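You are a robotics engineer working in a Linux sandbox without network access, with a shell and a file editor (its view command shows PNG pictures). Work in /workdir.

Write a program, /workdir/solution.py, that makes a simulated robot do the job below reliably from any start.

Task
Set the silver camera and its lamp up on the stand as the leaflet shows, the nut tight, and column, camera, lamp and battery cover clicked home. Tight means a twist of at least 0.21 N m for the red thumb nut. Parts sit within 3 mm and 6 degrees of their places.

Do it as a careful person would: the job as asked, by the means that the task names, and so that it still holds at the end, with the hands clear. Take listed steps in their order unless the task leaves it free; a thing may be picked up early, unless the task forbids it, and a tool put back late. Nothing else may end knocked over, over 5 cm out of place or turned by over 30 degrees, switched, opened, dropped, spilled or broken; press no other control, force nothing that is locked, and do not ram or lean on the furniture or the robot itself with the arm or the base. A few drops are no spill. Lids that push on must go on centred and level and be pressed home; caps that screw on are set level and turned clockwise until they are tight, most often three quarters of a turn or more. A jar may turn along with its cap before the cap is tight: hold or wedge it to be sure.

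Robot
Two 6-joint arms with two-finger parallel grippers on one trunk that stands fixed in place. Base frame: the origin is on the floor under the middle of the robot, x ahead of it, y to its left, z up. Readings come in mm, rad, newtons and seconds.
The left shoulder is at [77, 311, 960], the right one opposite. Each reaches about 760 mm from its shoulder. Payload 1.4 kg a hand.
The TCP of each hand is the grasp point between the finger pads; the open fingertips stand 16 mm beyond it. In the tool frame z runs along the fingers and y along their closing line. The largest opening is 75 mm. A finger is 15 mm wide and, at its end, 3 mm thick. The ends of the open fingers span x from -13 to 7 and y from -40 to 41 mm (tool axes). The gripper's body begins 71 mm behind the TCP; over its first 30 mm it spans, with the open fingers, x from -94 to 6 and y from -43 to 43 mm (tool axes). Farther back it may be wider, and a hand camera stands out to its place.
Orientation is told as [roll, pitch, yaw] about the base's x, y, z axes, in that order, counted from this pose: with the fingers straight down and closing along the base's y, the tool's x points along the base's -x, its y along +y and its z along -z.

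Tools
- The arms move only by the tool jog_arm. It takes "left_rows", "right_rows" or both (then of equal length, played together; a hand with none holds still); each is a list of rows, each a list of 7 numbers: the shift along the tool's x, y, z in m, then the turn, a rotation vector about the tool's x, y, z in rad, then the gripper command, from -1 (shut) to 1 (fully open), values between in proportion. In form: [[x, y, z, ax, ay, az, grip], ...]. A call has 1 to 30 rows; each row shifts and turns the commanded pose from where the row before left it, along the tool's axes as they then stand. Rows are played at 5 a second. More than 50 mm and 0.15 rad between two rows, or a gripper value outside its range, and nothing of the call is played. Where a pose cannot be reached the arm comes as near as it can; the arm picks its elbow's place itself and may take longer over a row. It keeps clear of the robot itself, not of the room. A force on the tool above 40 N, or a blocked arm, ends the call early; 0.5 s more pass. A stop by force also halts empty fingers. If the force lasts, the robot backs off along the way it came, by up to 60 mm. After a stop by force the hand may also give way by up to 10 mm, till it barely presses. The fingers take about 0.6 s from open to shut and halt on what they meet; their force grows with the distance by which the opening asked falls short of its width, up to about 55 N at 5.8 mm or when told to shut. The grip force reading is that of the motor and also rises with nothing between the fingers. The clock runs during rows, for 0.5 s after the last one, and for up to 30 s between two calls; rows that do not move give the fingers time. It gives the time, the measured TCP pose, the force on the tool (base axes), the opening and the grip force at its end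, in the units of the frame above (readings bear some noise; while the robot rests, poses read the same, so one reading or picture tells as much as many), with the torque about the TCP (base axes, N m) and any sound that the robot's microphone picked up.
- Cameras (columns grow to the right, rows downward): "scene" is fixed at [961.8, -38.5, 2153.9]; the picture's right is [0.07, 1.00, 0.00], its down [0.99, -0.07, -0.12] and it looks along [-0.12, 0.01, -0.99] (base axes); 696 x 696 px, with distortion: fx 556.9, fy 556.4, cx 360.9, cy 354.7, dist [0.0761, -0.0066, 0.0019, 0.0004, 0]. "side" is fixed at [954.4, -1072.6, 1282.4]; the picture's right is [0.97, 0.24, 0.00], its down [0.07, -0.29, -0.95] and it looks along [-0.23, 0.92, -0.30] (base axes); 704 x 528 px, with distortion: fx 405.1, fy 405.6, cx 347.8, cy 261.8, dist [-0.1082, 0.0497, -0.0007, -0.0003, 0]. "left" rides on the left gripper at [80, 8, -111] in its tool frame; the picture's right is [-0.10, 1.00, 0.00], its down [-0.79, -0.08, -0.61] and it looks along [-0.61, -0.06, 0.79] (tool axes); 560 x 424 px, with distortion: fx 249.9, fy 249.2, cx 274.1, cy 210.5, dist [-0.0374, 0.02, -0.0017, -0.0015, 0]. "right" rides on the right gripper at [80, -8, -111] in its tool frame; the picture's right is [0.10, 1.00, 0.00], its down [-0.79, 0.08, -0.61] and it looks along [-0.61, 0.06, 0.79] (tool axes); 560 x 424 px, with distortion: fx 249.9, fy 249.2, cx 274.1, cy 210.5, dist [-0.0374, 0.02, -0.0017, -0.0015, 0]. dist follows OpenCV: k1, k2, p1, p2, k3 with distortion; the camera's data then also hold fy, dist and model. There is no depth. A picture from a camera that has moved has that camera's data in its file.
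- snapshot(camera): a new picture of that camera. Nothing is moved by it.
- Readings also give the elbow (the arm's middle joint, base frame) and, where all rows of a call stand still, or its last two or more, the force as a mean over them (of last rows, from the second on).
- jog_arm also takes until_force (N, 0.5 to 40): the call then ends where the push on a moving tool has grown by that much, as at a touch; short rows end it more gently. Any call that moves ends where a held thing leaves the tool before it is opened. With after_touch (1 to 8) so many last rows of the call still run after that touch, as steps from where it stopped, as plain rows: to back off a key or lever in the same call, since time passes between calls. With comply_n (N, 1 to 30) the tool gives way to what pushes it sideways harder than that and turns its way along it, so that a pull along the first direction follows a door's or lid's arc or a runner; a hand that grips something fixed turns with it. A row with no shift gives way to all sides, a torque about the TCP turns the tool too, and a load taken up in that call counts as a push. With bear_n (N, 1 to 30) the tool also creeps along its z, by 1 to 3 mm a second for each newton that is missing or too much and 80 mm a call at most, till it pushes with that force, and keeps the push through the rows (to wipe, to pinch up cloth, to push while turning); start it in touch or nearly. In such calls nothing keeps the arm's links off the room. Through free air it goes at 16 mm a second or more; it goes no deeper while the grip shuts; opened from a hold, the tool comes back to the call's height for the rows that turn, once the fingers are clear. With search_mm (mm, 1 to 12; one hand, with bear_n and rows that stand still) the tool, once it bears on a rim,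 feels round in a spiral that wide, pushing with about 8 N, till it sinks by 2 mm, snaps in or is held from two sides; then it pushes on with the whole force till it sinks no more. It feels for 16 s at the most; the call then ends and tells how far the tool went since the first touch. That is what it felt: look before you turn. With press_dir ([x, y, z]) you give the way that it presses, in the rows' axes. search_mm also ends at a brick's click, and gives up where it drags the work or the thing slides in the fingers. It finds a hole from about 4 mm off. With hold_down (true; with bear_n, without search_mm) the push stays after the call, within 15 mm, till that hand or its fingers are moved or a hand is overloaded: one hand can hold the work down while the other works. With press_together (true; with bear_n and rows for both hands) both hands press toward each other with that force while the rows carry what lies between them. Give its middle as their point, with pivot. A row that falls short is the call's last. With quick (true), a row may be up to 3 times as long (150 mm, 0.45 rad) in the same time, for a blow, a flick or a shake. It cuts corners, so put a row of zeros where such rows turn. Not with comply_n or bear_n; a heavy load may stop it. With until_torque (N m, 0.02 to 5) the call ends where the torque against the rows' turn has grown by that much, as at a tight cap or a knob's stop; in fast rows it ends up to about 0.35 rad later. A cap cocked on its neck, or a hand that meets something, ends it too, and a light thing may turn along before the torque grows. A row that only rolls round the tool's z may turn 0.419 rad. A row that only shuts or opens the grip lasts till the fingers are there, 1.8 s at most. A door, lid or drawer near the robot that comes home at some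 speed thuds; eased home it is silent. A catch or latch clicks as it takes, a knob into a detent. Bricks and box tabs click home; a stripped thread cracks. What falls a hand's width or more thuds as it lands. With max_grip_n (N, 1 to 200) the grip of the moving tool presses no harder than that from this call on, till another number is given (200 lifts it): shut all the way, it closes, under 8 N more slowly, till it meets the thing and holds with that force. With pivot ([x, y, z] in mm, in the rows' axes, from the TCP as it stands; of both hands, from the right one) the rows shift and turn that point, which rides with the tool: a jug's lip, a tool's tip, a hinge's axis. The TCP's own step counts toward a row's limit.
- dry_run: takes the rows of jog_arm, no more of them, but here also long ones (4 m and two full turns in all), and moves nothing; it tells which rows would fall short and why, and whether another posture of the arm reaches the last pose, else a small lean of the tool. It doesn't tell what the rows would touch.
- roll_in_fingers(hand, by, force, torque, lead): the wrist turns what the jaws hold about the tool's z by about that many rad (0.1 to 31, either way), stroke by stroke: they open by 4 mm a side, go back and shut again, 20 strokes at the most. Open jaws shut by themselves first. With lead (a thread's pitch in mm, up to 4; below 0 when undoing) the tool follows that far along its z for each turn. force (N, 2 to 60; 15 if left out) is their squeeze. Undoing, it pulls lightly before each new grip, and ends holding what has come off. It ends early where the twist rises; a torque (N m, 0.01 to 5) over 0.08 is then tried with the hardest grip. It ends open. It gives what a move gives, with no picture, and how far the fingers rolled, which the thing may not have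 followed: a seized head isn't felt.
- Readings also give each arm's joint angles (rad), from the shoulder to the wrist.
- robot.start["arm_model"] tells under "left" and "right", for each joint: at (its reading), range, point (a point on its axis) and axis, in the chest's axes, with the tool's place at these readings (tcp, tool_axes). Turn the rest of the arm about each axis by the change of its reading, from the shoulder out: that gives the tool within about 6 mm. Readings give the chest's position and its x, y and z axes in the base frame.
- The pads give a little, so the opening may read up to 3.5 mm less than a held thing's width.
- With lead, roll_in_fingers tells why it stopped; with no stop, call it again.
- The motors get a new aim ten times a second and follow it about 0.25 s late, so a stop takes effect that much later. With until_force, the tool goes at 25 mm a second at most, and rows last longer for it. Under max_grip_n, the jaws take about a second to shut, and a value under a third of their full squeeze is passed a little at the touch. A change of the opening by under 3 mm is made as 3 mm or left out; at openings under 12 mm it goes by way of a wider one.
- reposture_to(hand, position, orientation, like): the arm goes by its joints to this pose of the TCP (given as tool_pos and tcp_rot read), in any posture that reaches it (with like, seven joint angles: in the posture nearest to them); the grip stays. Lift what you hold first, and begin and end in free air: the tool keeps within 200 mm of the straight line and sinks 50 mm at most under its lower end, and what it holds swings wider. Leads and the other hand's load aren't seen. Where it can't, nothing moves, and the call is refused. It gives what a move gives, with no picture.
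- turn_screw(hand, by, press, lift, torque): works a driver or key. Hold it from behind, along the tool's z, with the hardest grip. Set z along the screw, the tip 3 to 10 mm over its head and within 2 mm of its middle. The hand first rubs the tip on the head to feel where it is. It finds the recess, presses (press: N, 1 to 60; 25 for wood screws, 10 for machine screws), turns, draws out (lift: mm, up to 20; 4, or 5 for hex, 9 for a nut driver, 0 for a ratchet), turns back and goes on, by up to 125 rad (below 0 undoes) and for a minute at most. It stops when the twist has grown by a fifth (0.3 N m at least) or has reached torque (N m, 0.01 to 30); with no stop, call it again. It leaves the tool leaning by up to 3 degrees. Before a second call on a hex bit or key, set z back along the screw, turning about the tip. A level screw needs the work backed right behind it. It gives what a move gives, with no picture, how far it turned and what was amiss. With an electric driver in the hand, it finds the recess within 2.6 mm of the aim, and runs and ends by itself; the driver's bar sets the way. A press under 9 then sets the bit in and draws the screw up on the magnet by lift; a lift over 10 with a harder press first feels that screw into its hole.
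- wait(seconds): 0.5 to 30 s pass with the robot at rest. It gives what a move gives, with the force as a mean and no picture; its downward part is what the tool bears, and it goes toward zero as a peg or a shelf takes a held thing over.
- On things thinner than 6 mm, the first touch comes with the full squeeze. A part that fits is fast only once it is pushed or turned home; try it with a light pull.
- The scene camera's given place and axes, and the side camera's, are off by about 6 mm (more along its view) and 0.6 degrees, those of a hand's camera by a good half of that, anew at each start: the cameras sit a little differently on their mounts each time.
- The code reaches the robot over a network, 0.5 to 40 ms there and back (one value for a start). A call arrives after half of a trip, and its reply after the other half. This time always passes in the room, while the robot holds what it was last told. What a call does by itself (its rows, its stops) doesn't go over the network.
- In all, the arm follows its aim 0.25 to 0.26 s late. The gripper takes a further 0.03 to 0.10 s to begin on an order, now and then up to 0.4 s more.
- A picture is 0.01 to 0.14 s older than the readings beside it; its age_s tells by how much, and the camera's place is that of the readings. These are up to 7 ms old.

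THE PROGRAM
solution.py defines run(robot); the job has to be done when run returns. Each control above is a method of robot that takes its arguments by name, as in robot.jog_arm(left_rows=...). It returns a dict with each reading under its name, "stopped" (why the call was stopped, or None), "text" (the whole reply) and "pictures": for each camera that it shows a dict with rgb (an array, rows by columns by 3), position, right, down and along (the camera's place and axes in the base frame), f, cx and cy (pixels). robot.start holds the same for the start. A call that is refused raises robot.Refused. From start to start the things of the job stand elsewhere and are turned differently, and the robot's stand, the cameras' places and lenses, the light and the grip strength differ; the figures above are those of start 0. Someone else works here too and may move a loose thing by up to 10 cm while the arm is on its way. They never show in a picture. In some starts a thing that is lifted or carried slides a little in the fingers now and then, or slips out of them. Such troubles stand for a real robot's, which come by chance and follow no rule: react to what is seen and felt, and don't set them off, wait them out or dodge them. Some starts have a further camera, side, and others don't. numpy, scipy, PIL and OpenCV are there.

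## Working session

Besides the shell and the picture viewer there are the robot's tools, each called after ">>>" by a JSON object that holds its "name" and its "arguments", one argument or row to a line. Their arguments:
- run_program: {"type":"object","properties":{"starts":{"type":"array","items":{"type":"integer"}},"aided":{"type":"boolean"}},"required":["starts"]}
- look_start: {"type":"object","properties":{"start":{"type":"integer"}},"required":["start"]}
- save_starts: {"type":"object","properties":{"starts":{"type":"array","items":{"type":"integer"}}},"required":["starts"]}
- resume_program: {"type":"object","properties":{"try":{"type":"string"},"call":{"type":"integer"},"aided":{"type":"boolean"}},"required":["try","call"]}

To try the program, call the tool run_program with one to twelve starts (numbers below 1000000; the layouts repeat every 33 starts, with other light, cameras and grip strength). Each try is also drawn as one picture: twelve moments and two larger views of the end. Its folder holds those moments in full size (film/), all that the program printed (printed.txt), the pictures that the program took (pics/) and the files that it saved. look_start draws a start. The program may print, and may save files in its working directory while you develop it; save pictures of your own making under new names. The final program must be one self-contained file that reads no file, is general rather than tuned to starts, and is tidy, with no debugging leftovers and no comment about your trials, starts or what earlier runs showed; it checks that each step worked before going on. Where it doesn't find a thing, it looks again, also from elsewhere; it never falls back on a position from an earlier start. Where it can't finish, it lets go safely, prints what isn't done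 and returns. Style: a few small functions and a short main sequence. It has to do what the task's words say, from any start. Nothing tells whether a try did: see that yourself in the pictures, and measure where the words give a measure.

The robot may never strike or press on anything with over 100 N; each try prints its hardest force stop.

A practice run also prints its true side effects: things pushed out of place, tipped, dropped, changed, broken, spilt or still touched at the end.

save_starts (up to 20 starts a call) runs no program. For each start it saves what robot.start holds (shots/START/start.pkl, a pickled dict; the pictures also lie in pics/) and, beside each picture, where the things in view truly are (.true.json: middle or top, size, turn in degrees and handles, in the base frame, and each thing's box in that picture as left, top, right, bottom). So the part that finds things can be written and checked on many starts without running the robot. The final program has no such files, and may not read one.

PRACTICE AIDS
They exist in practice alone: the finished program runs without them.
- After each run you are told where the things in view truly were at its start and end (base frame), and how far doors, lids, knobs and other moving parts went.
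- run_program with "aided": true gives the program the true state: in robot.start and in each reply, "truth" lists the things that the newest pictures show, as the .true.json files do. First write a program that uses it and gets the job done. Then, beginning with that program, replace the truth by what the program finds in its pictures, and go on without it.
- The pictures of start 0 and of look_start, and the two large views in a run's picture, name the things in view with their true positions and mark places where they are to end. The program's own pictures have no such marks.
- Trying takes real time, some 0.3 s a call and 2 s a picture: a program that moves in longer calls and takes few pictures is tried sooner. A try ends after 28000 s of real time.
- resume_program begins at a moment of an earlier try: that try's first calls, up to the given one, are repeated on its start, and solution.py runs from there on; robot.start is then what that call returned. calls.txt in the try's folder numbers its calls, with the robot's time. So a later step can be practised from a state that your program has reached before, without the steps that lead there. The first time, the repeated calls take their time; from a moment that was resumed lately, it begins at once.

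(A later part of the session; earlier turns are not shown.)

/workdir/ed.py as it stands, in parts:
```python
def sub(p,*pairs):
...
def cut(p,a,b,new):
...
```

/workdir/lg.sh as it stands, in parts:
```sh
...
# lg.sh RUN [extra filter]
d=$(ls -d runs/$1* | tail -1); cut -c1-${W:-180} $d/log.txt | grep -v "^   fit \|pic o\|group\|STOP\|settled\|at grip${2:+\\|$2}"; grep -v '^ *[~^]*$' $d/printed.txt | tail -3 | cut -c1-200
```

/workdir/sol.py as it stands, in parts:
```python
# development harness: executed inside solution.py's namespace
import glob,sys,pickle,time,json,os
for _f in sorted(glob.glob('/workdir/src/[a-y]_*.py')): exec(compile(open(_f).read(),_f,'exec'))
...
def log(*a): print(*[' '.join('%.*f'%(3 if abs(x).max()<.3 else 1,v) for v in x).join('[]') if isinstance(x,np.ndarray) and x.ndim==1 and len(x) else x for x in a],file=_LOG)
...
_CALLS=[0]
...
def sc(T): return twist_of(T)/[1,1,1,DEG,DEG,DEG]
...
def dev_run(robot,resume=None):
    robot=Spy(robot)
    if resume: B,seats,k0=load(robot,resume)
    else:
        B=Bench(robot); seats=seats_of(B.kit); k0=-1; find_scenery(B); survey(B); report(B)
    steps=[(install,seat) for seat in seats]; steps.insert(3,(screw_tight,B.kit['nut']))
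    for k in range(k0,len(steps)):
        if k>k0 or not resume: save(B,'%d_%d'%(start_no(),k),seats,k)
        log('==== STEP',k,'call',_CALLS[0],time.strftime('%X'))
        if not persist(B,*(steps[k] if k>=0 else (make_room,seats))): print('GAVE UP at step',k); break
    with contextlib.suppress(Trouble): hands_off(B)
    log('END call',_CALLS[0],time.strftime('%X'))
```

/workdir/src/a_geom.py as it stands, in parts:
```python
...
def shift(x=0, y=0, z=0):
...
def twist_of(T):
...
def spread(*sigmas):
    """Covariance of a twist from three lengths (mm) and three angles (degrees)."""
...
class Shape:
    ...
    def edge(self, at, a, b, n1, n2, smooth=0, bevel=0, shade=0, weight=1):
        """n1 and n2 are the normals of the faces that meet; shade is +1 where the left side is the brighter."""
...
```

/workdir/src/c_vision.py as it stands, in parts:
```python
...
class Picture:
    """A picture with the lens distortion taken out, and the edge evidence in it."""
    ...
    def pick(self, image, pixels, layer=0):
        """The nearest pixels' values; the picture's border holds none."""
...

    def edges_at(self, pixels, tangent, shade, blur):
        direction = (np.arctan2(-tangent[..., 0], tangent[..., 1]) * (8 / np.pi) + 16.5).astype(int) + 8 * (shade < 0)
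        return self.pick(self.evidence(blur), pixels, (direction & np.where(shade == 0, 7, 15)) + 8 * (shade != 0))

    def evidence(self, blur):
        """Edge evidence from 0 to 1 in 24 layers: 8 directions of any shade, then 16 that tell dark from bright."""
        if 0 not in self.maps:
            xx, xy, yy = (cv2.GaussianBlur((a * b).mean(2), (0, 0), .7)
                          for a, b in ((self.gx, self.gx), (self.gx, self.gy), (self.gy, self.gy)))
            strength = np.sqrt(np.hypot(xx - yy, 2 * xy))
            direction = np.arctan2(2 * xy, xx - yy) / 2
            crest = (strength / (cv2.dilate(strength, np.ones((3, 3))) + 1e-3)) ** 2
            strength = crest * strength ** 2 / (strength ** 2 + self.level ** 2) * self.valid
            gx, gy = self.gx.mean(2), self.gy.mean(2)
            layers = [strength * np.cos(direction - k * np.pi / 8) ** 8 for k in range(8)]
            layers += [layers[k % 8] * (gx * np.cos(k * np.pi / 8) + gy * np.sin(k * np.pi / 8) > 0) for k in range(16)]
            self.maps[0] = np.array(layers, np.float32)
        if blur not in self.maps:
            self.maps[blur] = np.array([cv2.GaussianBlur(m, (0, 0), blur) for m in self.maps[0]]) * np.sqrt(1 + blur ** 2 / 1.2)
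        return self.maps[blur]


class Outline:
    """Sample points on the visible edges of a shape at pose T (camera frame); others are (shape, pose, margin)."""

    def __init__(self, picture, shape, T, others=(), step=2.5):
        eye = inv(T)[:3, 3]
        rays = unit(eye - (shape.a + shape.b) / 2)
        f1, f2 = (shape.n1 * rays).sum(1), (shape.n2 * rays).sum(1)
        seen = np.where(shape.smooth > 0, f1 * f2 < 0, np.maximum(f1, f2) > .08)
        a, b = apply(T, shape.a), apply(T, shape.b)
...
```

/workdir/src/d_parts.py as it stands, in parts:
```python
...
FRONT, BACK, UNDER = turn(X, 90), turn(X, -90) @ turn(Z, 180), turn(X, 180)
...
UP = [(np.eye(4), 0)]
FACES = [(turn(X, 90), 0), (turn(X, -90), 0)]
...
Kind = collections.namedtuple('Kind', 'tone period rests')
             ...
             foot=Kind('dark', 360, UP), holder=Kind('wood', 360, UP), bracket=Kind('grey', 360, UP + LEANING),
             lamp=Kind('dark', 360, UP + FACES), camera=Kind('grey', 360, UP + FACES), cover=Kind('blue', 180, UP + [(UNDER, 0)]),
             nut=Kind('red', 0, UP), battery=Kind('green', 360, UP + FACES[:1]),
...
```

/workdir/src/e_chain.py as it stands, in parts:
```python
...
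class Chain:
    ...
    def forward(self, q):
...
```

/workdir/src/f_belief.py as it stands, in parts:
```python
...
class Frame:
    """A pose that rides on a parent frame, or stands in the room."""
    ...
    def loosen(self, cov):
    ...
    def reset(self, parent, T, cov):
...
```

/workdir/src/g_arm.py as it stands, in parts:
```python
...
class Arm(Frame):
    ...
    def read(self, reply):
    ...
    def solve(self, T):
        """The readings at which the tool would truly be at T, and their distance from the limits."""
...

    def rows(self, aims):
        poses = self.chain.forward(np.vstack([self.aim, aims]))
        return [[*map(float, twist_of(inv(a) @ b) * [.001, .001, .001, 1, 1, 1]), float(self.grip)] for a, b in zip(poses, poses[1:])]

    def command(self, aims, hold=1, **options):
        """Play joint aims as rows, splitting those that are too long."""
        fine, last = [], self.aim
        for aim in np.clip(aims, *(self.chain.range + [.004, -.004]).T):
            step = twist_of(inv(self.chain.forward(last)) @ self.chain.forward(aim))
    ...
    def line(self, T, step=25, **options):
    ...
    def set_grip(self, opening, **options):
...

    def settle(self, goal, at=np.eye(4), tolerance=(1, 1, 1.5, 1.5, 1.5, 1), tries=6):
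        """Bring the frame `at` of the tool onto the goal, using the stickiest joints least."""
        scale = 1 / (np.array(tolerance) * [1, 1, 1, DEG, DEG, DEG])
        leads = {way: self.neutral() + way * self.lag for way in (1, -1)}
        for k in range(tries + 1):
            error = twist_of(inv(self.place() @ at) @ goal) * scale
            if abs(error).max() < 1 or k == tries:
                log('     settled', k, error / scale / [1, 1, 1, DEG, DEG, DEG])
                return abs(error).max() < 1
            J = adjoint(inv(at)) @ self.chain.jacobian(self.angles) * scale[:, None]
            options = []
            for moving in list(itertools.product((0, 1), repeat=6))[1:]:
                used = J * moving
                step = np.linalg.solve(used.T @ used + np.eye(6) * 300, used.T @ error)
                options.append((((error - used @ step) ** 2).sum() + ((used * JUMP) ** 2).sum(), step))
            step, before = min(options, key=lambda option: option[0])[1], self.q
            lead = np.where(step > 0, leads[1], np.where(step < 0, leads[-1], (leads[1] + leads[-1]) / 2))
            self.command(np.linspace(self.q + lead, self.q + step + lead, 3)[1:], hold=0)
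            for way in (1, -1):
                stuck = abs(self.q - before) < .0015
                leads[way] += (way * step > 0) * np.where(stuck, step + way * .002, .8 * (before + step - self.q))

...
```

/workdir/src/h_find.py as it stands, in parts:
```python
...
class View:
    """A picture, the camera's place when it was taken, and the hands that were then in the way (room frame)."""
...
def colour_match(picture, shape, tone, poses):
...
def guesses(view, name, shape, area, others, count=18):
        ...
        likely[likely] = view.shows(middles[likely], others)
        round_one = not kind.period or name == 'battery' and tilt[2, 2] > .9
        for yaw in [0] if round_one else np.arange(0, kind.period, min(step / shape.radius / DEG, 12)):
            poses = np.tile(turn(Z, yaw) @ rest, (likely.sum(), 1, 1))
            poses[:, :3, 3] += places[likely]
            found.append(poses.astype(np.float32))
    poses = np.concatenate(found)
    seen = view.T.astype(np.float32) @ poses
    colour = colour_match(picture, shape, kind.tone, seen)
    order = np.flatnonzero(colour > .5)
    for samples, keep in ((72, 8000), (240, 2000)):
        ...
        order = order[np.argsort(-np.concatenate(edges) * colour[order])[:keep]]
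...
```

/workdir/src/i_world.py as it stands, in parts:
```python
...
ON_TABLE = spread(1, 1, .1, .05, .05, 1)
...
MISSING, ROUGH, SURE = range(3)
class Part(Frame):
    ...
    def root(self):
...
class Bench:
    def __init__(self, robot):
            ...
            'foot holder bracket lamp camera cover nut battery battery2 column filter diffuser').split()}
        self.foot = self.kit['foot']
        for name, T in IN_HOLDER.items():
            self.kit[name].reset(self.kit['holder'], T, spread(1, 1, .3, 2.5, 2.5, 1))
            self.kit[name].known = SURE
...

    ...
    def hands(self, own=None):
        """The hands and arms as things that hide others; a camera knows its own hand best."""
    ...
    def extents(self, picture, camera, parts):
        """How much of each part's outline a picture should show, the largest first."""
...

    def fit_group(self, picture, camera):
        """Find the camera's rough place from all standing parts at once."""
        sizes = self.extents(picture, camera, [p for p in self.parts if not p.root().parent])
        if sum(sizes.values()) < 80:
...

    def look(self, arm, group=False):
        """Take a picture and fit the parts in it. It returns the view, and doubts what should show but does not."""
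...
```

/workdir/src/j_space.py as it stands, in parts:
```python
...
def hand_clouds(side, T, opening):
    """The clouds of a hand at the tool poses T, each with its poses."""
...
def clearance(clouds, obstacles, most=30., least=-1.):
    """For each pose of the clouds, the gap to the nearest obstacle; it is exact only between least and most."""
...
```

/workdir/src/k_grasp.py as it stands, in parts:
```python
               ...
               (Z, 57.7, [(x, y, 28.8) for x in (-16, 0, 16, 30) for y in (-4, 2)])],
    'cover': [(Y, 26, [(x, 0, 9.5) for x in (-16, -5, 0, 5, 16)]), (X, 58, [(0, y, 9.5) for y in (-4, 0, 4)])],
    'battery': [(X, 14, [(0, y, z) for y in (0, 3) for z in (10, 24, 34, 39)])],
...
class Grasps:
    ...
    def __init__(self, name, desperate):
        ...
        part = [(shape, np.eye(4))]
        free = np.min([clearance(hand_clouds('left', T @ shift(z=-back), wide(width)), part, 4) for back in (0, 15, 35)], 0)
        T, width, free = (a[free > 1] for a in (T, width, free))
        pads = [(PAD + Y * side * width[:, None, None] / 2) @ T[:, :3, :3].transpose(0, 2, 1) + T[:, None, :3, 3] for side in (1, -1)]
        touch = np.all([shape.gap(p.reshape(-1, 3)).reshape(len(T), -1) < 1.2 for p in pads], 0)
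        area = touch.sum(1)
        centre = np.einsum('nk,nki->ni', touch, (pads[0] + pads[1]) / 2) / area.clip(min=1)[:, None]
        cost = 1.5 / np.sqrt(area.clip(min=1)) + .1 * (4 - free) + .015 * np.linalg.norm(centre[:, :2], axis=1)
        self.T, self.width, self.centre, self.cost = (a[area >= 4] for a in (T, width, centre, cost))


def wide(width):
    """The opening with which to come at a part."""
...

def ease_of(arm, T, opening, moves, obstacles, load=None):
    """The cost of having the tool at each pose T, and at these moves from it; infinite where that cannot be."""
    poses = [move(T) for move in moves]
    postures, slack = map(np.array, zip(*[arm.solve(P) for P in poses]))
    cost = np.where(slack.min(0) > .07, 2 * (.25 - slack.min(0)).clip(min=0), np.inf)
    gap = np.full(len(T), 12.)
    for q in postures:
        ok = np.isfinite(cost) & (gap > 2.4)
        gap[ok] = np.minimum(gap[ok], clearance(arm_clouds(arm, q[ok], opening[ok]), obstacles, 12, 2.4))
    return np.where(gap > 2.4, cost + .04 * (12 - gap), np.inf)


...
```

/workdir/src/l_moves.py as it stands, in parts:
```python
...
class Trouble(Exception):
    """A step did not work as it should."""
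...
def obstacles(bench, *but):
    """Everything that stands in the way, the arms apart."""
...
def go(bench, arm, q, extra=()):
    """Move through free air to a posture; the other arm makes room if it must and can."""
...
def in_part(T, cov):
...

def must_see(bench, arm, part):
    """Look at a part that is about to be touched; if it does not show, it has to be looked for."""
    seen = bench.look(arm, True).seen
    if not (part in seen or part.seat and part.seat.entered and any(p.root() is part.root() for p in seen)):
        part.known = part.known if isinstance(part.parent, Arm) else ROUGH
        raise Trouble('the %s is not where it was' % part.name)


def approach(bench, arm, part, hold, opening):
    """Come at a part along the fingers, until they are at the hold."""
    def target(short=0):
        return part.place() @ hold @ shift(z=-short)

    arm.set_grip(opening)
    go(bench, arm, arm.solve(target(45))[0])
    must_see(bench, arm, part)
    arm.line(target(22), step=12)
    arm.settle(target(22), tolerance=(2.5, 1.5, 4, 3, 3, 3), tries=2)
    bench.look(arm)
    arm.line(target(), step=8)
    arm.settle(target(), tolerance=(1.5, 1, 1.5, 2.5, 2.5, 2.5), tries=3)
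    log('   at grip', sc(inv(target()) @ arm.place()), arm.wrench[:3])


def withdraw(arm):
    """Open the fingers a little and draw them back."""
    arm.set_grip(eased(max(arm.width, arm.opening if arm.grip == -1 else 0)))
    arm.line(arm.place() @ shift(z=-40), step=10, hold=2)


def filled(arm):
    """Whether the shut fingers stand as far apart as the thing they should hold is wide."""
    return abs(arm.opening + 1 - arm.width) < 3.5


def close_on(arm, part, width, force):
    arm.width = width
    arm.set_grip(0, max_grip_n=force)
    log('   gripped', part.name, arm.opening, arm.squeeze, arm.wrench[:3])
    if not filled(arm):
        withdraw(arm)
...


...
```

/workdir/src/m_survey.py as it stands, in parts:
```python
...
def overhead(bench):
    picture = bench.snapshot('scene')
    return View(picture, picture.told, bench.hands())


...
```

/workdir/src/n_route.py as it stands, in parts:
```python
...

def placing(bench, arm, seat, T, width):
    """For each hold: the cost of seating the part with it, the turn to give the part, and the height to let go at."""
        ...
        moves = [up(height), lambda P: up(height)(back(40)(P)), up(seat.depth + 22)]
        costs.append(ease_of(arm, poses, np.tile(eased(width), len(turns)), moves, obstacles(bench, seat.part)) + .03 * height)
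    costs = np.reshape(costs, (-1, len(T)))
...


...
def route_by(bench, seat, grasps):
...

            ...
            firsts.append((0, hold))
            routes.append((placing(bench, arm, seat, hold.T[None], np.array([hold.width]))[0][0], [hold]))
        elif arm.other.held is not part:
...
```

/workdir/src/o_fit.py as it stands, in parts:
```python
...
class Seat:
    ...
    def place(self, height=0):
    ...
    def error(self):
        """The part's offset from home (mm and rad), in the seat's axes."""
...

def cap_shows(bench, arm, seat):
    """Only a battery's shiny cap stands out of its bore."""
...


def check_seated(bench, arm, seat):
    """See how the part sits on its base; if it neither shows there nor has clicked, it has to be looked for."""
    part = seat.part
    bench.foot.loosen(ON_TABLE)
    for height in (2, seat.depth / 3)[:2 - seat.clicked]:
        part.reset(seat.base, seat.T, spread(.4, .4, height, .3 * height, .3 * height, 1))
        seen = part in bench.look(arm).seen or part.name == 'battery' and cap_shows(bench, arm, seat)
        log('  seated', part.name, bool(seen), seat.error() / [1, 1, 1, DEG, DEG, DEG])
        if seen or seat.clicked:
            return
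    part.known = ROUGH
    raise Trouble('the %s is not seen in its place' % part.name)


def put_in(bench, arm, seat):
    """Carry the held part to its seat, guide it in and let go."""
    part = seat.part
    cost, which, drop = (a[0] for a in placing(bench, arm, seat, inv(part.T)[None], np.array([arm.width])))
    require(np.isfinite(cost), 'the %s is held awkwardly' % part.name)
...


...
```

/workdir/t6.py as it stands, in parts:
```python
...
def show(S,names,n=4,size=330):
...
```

View /workdir/v/a.png

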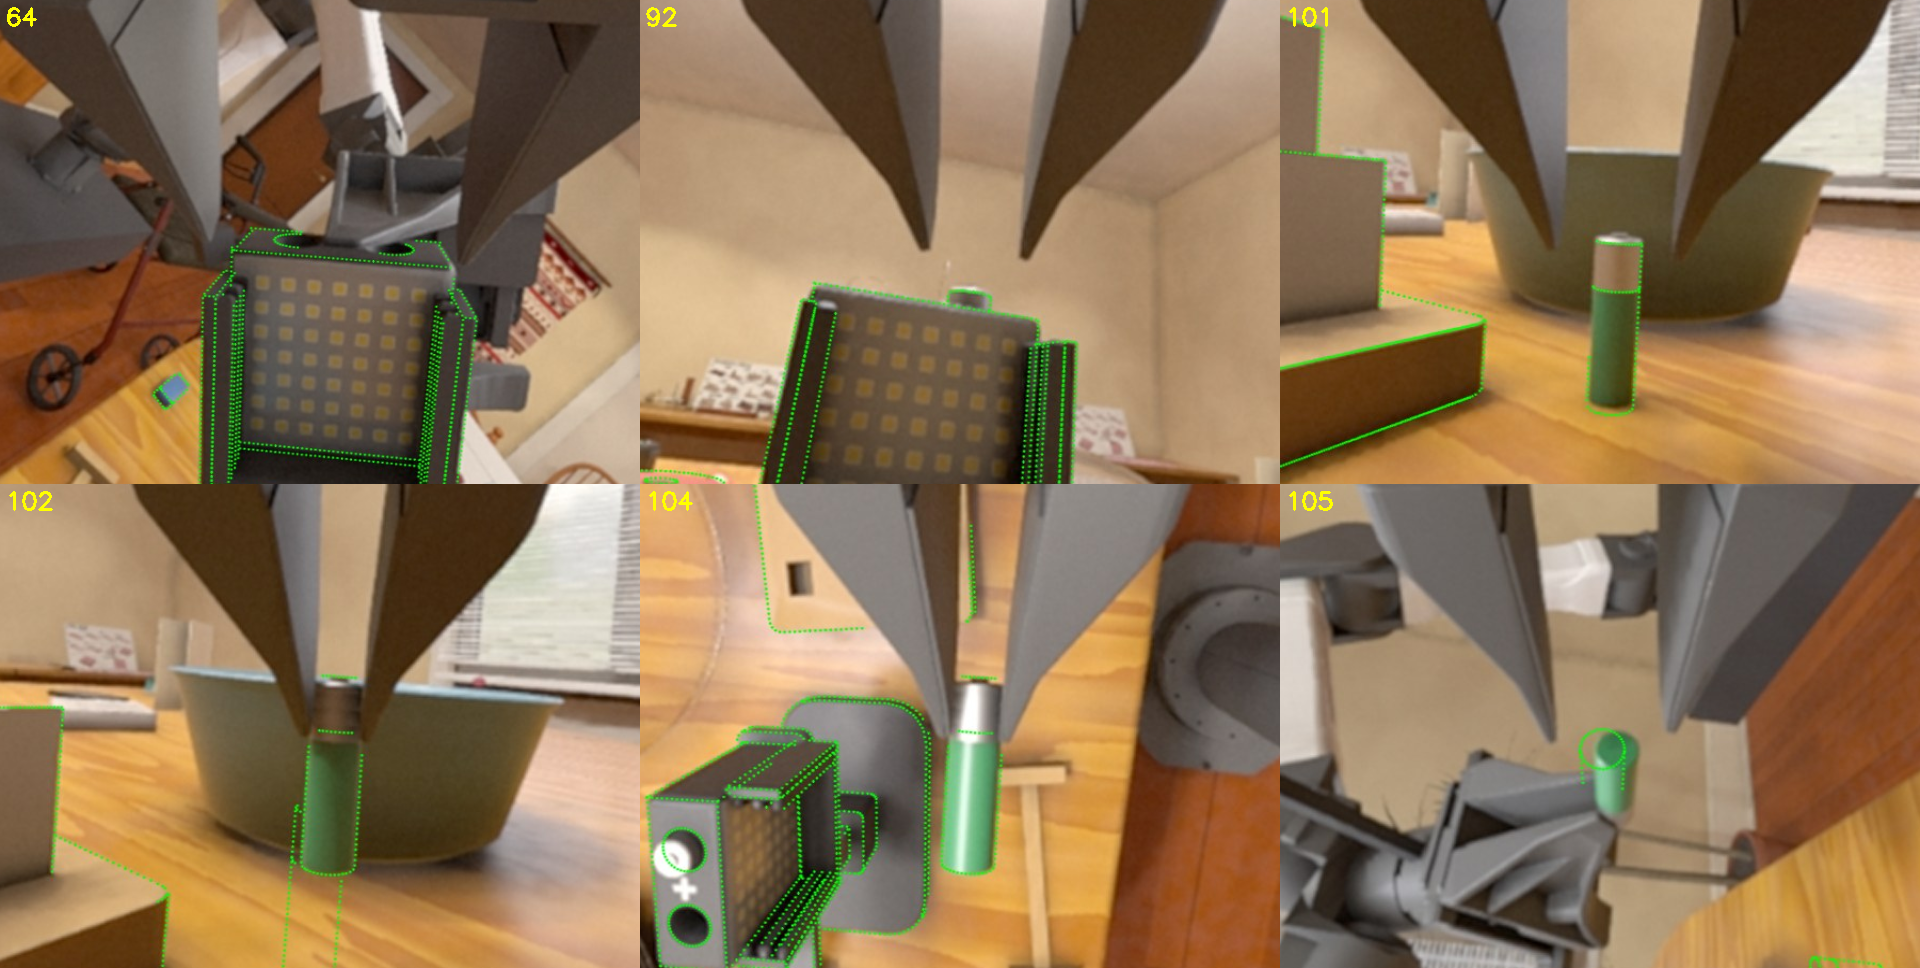

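```bash
cd /workdir; grep -h -B1 "at grip" runs/040_start22/log.txt runs/040_start12/log.txt | grep settled | cut -c13-70 | head -36 | paste - - -; awk '/STEP 7/{f=1} f' runs/040_start22/log.txt | grep "settled\|at grip" | head -4;  rm -f v/a.png; python m.py 040_start22 93:560,480,600 94:560,480,600 95:560,480,1000
```

```text
 3 [-0.8 -0.9 -1.1 0.2 0.2 -1.1]	 2 [-1.3 0.8 -0.3 0.3 -0.5 -0.4]	 3 [-0.2 -1.5 -0.7 -0.3 -0.3 0.1]
 1 [1.1 -0.2 0.2 -0.4 0.2 0.4]	 3 [-1.0 0.7 -0.2 1.6 1.0 0.0]	 3 [-0.7 -1.3 0.1 0.5 -0.4 -0.1]
 3 [1.0 -0.6 0.2 0.2 -1.5 0.1]	 2 [0.1 0.9 0.5 0.1 0.0 -0.2]	 2 [0.9 0.2 -0.5 -0.1 0.1 -0.6]
 3 [0.9 2.7 1.8 -3.0 -0.1 0.4]	 2 [-0.2 -0.4 -0.3 0.2 1.0 -0.6]	 3 [-0.0 -12.5 6.0 2.7 -1.0 -1.3]
 1 [0.5 0.7 0.7 0.0 -0.3 0.1]	 3 [-0.3 -0.6 1.3 0.8 0.6 -0.1]	 2 [-0.6 0.4 -0.4 -0.3 -0.5 -0.2]
 3 [-1.7 1.3 2.5 -0.1 0.3 -0.3]	 3 [-2.0 -0.1 1.6 -0.1 -0.2 -0.1]	 2 [-0.1 -0.0 -0.1 -0.8 1.0 0.3]
 2 [1.2 -0.6 -0.2 -0.7 -0.0 -0.2]	 3 [-2.1 -0.3 -0.4 0.2 -0.7 -0.2]	 2 [0.2 -0.7 -1.1 0.2 -0.2 -0.4]
 3 [-5.1 5.4 16.2 -2.0 -1.7 -0.0]	 3 [-1.9 -0.3 0.3 -0.1 -0.7 0.4]	 3 [-9.6 4.4 8.8 -1.6 -3.0 -0.9]
 3 [1.4 1.7 0.3 0.2 0.0 0.7]	 1 [-0.3 0.7 1.2 -0.4 -0.6 0.2]	 3 [-0.3 1.3 -1.2 0.5 -0.7 0.2]
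 1 [-1.4 -0.8 -0.8 -0.0 -0.4 0.3]	 1 [0.4 0.3 1.5 -0.1 -0.4 -0.7]	 0 [0.6 0.2 1.5 -0.1 0.4 -0.2]
 1 [-1.1 0.9 0.1 -0.2 -0.0 0.0]	 1 [0.5 -0.5 -0.2 0.8 1.4 0.4]	
     settled 2 [0.2 -2.3 -0.5 -0.4 -0.2 -0.1]
     settled 3 [0.9 2.7 1.8 -3.0 -0.1 0.4]
   at grip [-0.9 -2.6 -2.0 3.0 0.1 -0.4] [1.8 1.3 0.3]
     settled 2 [2.2 -3.5 -1.3 0.8 1.0 -1.0]
```

View /workdir/v/a.png

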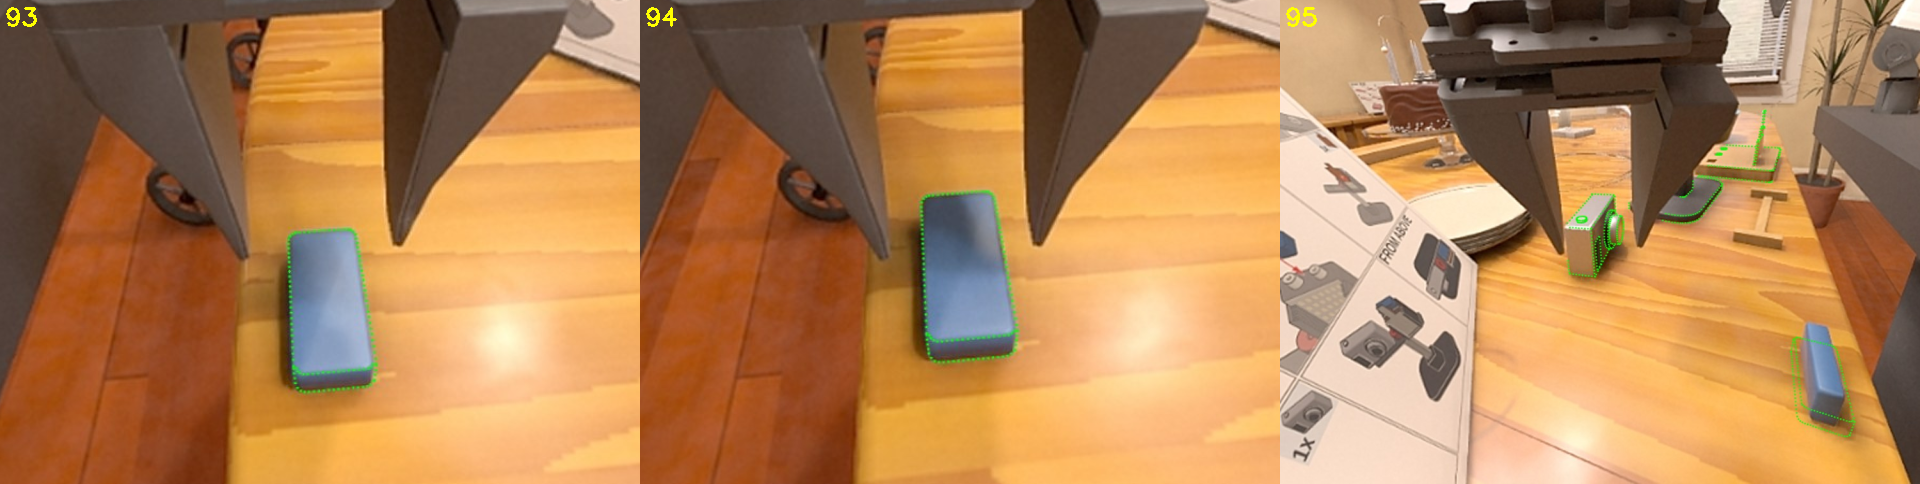

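```bash
cd /workdir; export OPENBLAS_NUM_THREADS=1; python - <<'EOF'
from ed import *
cut('c_vision.py','    def edges_at','class Outline','''    def edges_at(self, pixels, tangent, shade, blur):
        direction = (np.arctan2(-tangent[..., 0], tangent[..., 1]) * (8 / np.pi) + 16.5).astype(int) + 8 * (shade < 0)
        return self.pick(self.evidence(blur), pixels, (direction & np.where(shade == 0, 7, 15)) + 8 * (shade != 0)) * np.float32(.01)

    @functools.cached_property
    def crests(self):
        """Edge strength in 24 layers: 8 directions of any shade, then 16 that tell dark from bright."""
        xx, xy, yy = (cv2.GaussianBlur((a * b).mean(2), (0, 0), .7) for a, b in ((self.gx, self.gx), (self.gx, self.gy), (self.gy, self.gy)))
        strength = np.sqrt(np.hypot(xx - yy, 2 * xy))
        direction = np.arctan2(2 * xy, xx - yy) / 2
        crest = (strength / (cv2.dilate(strength, np.ones((3, 3))) + 1e-3)) ** 2
        strength = crest * strength ** 2 / (strength ** 2 + self.level ** 2) * self.valid
        gx, gy = self.gx.mean(2), self.gy.mean(2)
        layers = [cv2.convertScaleAbs(strength * np.cos(direction - k * np.pi / 8) ** 8, alpha=250) for k in range(8)]
        return layers + [layers[k % 8] * (gx * np.cos(k * np.pi / 8) + gy * np.sin(k * np.pi / 8) > 0) for k in range(16)]

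    @functools.lru_cache(14)
    def evidence(self, blur):
        """The crests, blurred, in per cent of a perfect edge."""
        gain = .4 * np.sqrt(1 + blur ** 2 / 1.2)
        return np.array([cv2.convertScaleAbs(cv2.GaussianBlur(np.float32(layer), (0, 0), blur), alpha=gain) for layer in self.crests])


''')
sub('h_find.py',"    colour = colour_match(picture, shape, kind.tone, seen)\n","    colour = np.concatenate([colour_match(picture, shape, kind.tone, some) for some in np.array_split(seen, len(seen) // 20000 + 1)])\n")
sub('i_world.py',"        self.foot = self.kit['foot']\n","        self.foot = self.kit['foot']\n        self.scene = Frame(self.belief, None, Picture(robot.start['pictures']['scene']).told, spread(6, 6, 6, .3, .3, .5))\n",
'''    def fit_group(self, picture, camera):
        """Find the camera's rough place from all standing parts at once."""
        sizes = self.extents(picture, camera, [p for p in self.parts if not p.root().parent])''','''    def fit_group(self, picture, camera, least=ROUGH):
        """Find the camera's rough place from all standing parts at once."""
        sizes = self.extents(picture, camera, [p for p in self.known(least) if not p.root().parent])''')
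sub('m_survey.py','''    return View(picture, picture.told, bench.hands())''','''    bench.fit_group(picture, bench.scene, SURE)
    return View(picture, bench.scene.place(), bench.hands())''')
sub('d_parts.py',"cover=Kind('blue', 180, UP + [(UNDER, 0)])","cover=Kind('blue', 360, UP + [(UNDER, 0)] + FACES[:1])")
sub('k_grasp.py',"""    'cover': [(Y, 26, [(x, 0, 9.5) for x in (-16, -5, 0, 5, 16)]), (X, 58, [(0, y, 9.5) for y in (-4, 0, 4)])],""",
"""    'cover': [(Y, 26, [(x, 0, z) for x in (-16, -5, 0, 5, 16) for z in (7.3, 9.3)]),
              (X, 58, [(0, y, z) for y in (-4, 0, 4) for z in (7.3, 9.3)]), (Z, 13.6, [(x, 0, 6.8) for x in (-16, 0, 16)])],""",
"""        free = np.min([clearance(hand_clouds('left', T @ shift(z=-back), wide(width)), part, 4) for back in (0, 15, 35)], 0)
        T, width, free = (a[free > 1] for a in (T, width, free))
""","""        free = np.min([clearance(hand_clouds('left', T @ shift(z=-back), wide(width)), part, 4) for back in (0, 15, 35)], 0)
        fits = (free > 1) & (clearance(hand_clouds('left', T, width + 2), part, 4) > .3)
        fits[fits] = clearance(hand_clouds('left', T[fits] @ shift(z=-33), wide(width[fits]) - 14), part, 4) > 2
        T, width, free = (a[fits] for a in (T, width, free))
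""","cost = 1.5 / np.sqrt","cost = 2.5 / np.sqrt",
'''def ease_of(arm, T, opening, moves, obstacles, load=None):
    """The cost of having the tool at each pose T, and at these moves from it; infinite where that cannot be."""''',
'''def ease_of(arm, T, opening, moves, obstacles, least=2.4):
    """The cost of having the tool at each pose T, and at these moves from it; infinite without the least gap (mm)."""''',
"slack.min(0) > .07,","slack.min(0) > .025 + .02 * least,","(gap > 2.4)\n","(gap > least)\n","obstacles, 12, 2.4))","obstacles, 12, least))","np.where(gap > 2.4,","np.where(gap > least,")
sub('n_route.py','''def placing(bench, arm, seat, T, width):''','''def placing(bench, arm, seat, T, width, least=2.4):''',"moves, obstacles(bench, seat.part)) + .03","moves, obstacles(bench, seat.part), least) + .03",
"hold.T[None], np.array([hold.width]))","hold.T[None], np.array([hold.width]), 0)")
sub('o_fit.py',"inv(part.T)[None], np.array([arm.width])))","inv(part.T)[None], np.array([arm.width]), 0))")
sub('g_arm.py','''    def rows(self, aims):
        poses = self.chain.forward(np.vstack([self.aim, aims]))
        return [[*map(float, twist_of(inv(a) @ b) * [.001, .001, .001, 1, 1, 1]), float(self.grip)] for a, b in zip(poses, poses[1:])]
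''','''    def rows(self, aims):
        """The rows that lead through these aims; the fingers move gently toward the grip that is asked."""
        poses, rows = self.chain.forward(np.vstack([self.aim, aims])), []
        for a, b in zip(poses, poses[1:]):
            self.grip += np.clip(self.grip_goal - self.grip, -self.grip_rate, self.grip_rate)
            rows.append([*map(float, twist_of(inv(a) @ b) * [.001, .001, .001, 1, 1, 1]), float(self.grip)])
        return rows
''')
sub('g_arm.py','''    def rows(self, aims):
        """The rows that lead through these aims; the fingers move gently toward the grip that is asked."""
        poses, rows = self.chain.forward(np.vstack([self.aim, aims])), []
        for a, b in zip(poses, poses[1:]):
            self.grip += np.clip(self.grip_goal - self.grip, -self.grip_rate, self.grip_rate)
            rows.append([*map(float, twist_of(inv(a) @ b) * [.001, .001, .001, 1, 1, 1]), float(self.grip)])
        return rows
''','''    def rows(self, aims):
        poses = self.chain.forward(np.vstack([self.aim, aims]))
        return [[*map(float, twist_of(inv(a) @ b) * [.001, .001, .001, 1, 1, 1]), float(self.grip)] for a, b in zip(poses, poses[1:])]
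''','''    def settle(self''','''    def close_gently(self, width):
        """Narrow the fingers, a few millimetres a row, until they just touch a thing of this width."""
        grips = np.arange(width - .5, self.opening - 2, 3.5)[::-1] / 37.5 - 1
        if len(grips) and width > 12:
            self.grip = grips[-1]
            self.read(self.robot.jog_arm(**{self.side + '_rows': [[0] * 6 + [float(grip)] for grip in grips]}))

    def doubt(self, degrees):
        """Allow that the joints stand so much farther from their readings than was believed."""
        self.loosen(np.diag([0] * 18 + [(degrees * DEG) ** 2] * 6))

    def settle(self''')
cut('l_moves.py','def must_see','def withdraw','''def must_see(bench, arm, part):
    """Look at a part that is about to be touched; if it does not show, it has to be looked for."""
    known = part.known
    for _ in range(2):
        seen = bench.look(arm, True).seen
        if part in seen or part.seat and part.seat.entered and any(p.root() is part.root() for p in seen):
            return
        part.known = known
        arm.doubt(.6)
    part.known = SURE if isinstance(part.parent, Arm) else ROUGH
    raise Trouble('the %s is not where it was' % part.name)


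def approach(bench, arm, part, hold, opening):
    """Line the fingers up just short of a part, then slide them in until they are at the hold."""
    def target(short):
        return part.place() @ hold @ shift(z=-short)

    def reach(short, tolerance, tries):
        arm.line(target(short), step=7)
        arm.settle(target(short), tolerance=tolerance, tries=tries)
        return abs(inv(target(short)) @ arm.place())[:3, 3].max() < 4

    shorts = np.arange(14, 38, 2)
    gaps = clearance(hand_clouds(arm.side, np.array([target(s) for s in shorts]), max(opening - 14, 0)), [(part.shape, part.place())])
    entry, snug = shorts[min((gaps < 4).sum(), len(shorts) - 1)], opening == 75
    arm.set_grip(opening)
    go(bench, arm, arm.solve(target(45))[0])
    must_see(bench, arm, part)
    for _ in range(3):
        reach(entry, (3, 2, 3, 3, 3, 3), 2)
        bench.look(arm)
        arm.settle(target(entry), tolerance=(2.5, .8, 2.5, 1.5, 2, 1.5) if snug else (3, 2, 3, 3, 3, 3))
        if (not snug or reach(entry - 10, (2.5, 1.5, 2.5, 3, 3, 3), 2)) and reach(0, (1.5, 1.2, 1.3, 2, 2.5, 2.5), 5):
            log('   at grip', entry, sc(inv(target(0)) @ arm.place()), arm.wrench[:3])
            return
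        log('   BLOCKED', sc(inv(target(0)) @ arm.place()), arm.wrench[:3])
        part.loosen(in_part(np.eye(4), spread(1, 1, 1, .5, .5, .5)))
    arm.line(target(45), step=10)
    raise Trouble('the fingers do not get round the %s' % part.name)


''')
sub('l_moves.py',"    arm.width = width\n    arm.set_grip(0,","    arm.width = width\n    arm.close_gently(width)\n    arm.set_grip(0,","in_part(np.eye(4), spread(1, 1, 1, .5, .5, .5))","spread(1, 1, 1, .5, .5, .5)")
cut('o_fit.py','def cap_shows','def put_in','''def check_seated(bench, arm, seat):
    """See how the part sits on its base. Unless it has clicked or is all but hidden in its bore, it has to show."""
    part, left = seat.part, max(seat.error()[2], 6)
    bench.foot.loosen(ON_TABLE)
    for height, doubt in ((0, 2), (left, left / 2))[:2 - seat.clicked]:
        part.reset(seat.base, seat.T @ shift(z=height), spread(.4, .4, doubt, 1, 1, 1))
        seen = part in bench.look(arm).seen
        log('  seated', part.name, seen, seat.error() / [1, 1, 1, DEG, DEG, DEG])
        if seen:
            return
    part.reset(seat.base, seat.T, spread(.4, .4, 2, 1, 1, 1))
    if not seat.clicked and part.name != 'battery':
        part.known = ROUGH
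        raise Trouble('the %s is not seen in its place' % part.name)


''')
s=open('/workdir/sol.py').read()
s=s.replace("log('==== STEP',k,'call',_CALLS[0],time.strftime('%X'))","log('==== STEP',k,'call',_CALLS[0],time.strftime('%X'),'MB',resource.getrusage(0).ru_maxrss//1024)").replace("import glob,","import resource,glob,")
open('/workdir/sol.py','w').write(s)
EOF
(python p2.py 0 1 6 12 19 25 > o1 2>&1 &  python p2.py 4 5 15 18 22 29 > o2 2>&1; wait); cat o1 o2 | cut -c1-200
```

```text
 0 577,  52 col:R22 bra:L36R9 nut:L30/l6 lam:L69 bat:R14 bat:R14 cov:L26R58 fil:R21 dif:R21 cam_L57R32 15s
 1 527,  48 col:R22 bra:L36 nut:L30/l6 lam:L69 bat:R14 bat:R14 cov:L26R58 fil:R21 dif:R21 cam_L57R57L31 7s
 6 403,  43 col:R22 bra:L36 nut:L30/l7 lam:L29 bat:R14 bat:R14 cov:L58 fil:R21 dif:R3 cam_L57R57L31 5s
12 513,  71 col:R22 bra:L36 nut:L30/l7 lam_L69R69 bat:R14 bat:R14L14R14 cov:L26R58 fil:R21 dif:R21 cam_L57R57L31 5s
19 505,  39 col:R22 bra:L36 nut:L30/l7 lam_L69R29 bat:R14 bat:L14 cov:L26 fil:R21 dif:R21 cam_L57R57L31 6s
25 509,  48 col:R22 bra:L36 nut:L30/l7 lam_L69R69 bat:L14 bat:R14 cov:L26R58 fil:R21 dif:L3 cam_L57R57L31 4s
 4 555,  42 col:R22 bra:L36R9 nut:L30/l6 lam_L69R69 bat:R14 bat:R14 cov:L26R58 fil:R21 dif:R21 cam_L57R32 24s
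 5 588,  41 col:L22 bra:L36R9 nut:L30/l5 lam_L70R69 bat:R14 bat:R14 cov:L26R58 fil:L21 dif:R21 cam_L57R32 13s
15 418, -65 col:R16 bra:R36 nut:R30/l7 lam_L69R69 bat:R14 bat:R14 cov:L26R58 fil:R21 dif:R21 cam:L31 6s
18 540,  31 col:R22 bra:R36 nut:L30/l6 lam_L70R69 bat:R14 bat_R14 cov:L26R58 fil:R21 dif:R21 cam_L57R32 12s
22 403, -15 col:R16 bra:R36 nut:R30/l7 lam:R29 bat:R14 bat:R14 cov:R26 fil:R3L64R21 dif:L3 cam:L31 5s
29 542, -29 col:R22 bra:R36 nut:R30/r6 lam_L70R69 bat:R14 bat:R14 cov:L58R26 fil:R21 dif:R21 cam:L32 3s
```

```bash
cd /workdir; (for i in $(seq 1 120); do echo $(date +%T) $(free -m | awk '/Mem/{print $3}') $(ps -eo rss,comm | awk '/python/{printf "%d ",$1/1024}'); sleep 30; done > mem.txt) > /dev/null 2>&1 &
cat > tr.sh <<'EOF'
#!/bin/bash
# tr.sh RUN : steps and troubles
for d in /workdir/runs/$1*; do echo "# $(basename $d) $(grep REPORT $d/log.txt | cut -d' ' -f3-) $(grep 'STEP' $d/log.txt | tail -1 | awk '{print $NF"MB"}')"; awk '/==== STEP/{k=$3} /pic o/{p=$2} /TROUBLE|BLOCKED|PUSH|^STOP|^END/{sub(/^ +/,""); sub(/TROUBLE (the )?/,""); print "  s"k,p,substr($0,1,90)}' $d/log.txt | head -${N:-14}; grep -A30 Traceback $d/printed.txt | grep -v '^ *[~^]*$' | tail -3 | cut -c1-160; done
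EOF
chmod +x tr.sh
```

```text
(no output)
```

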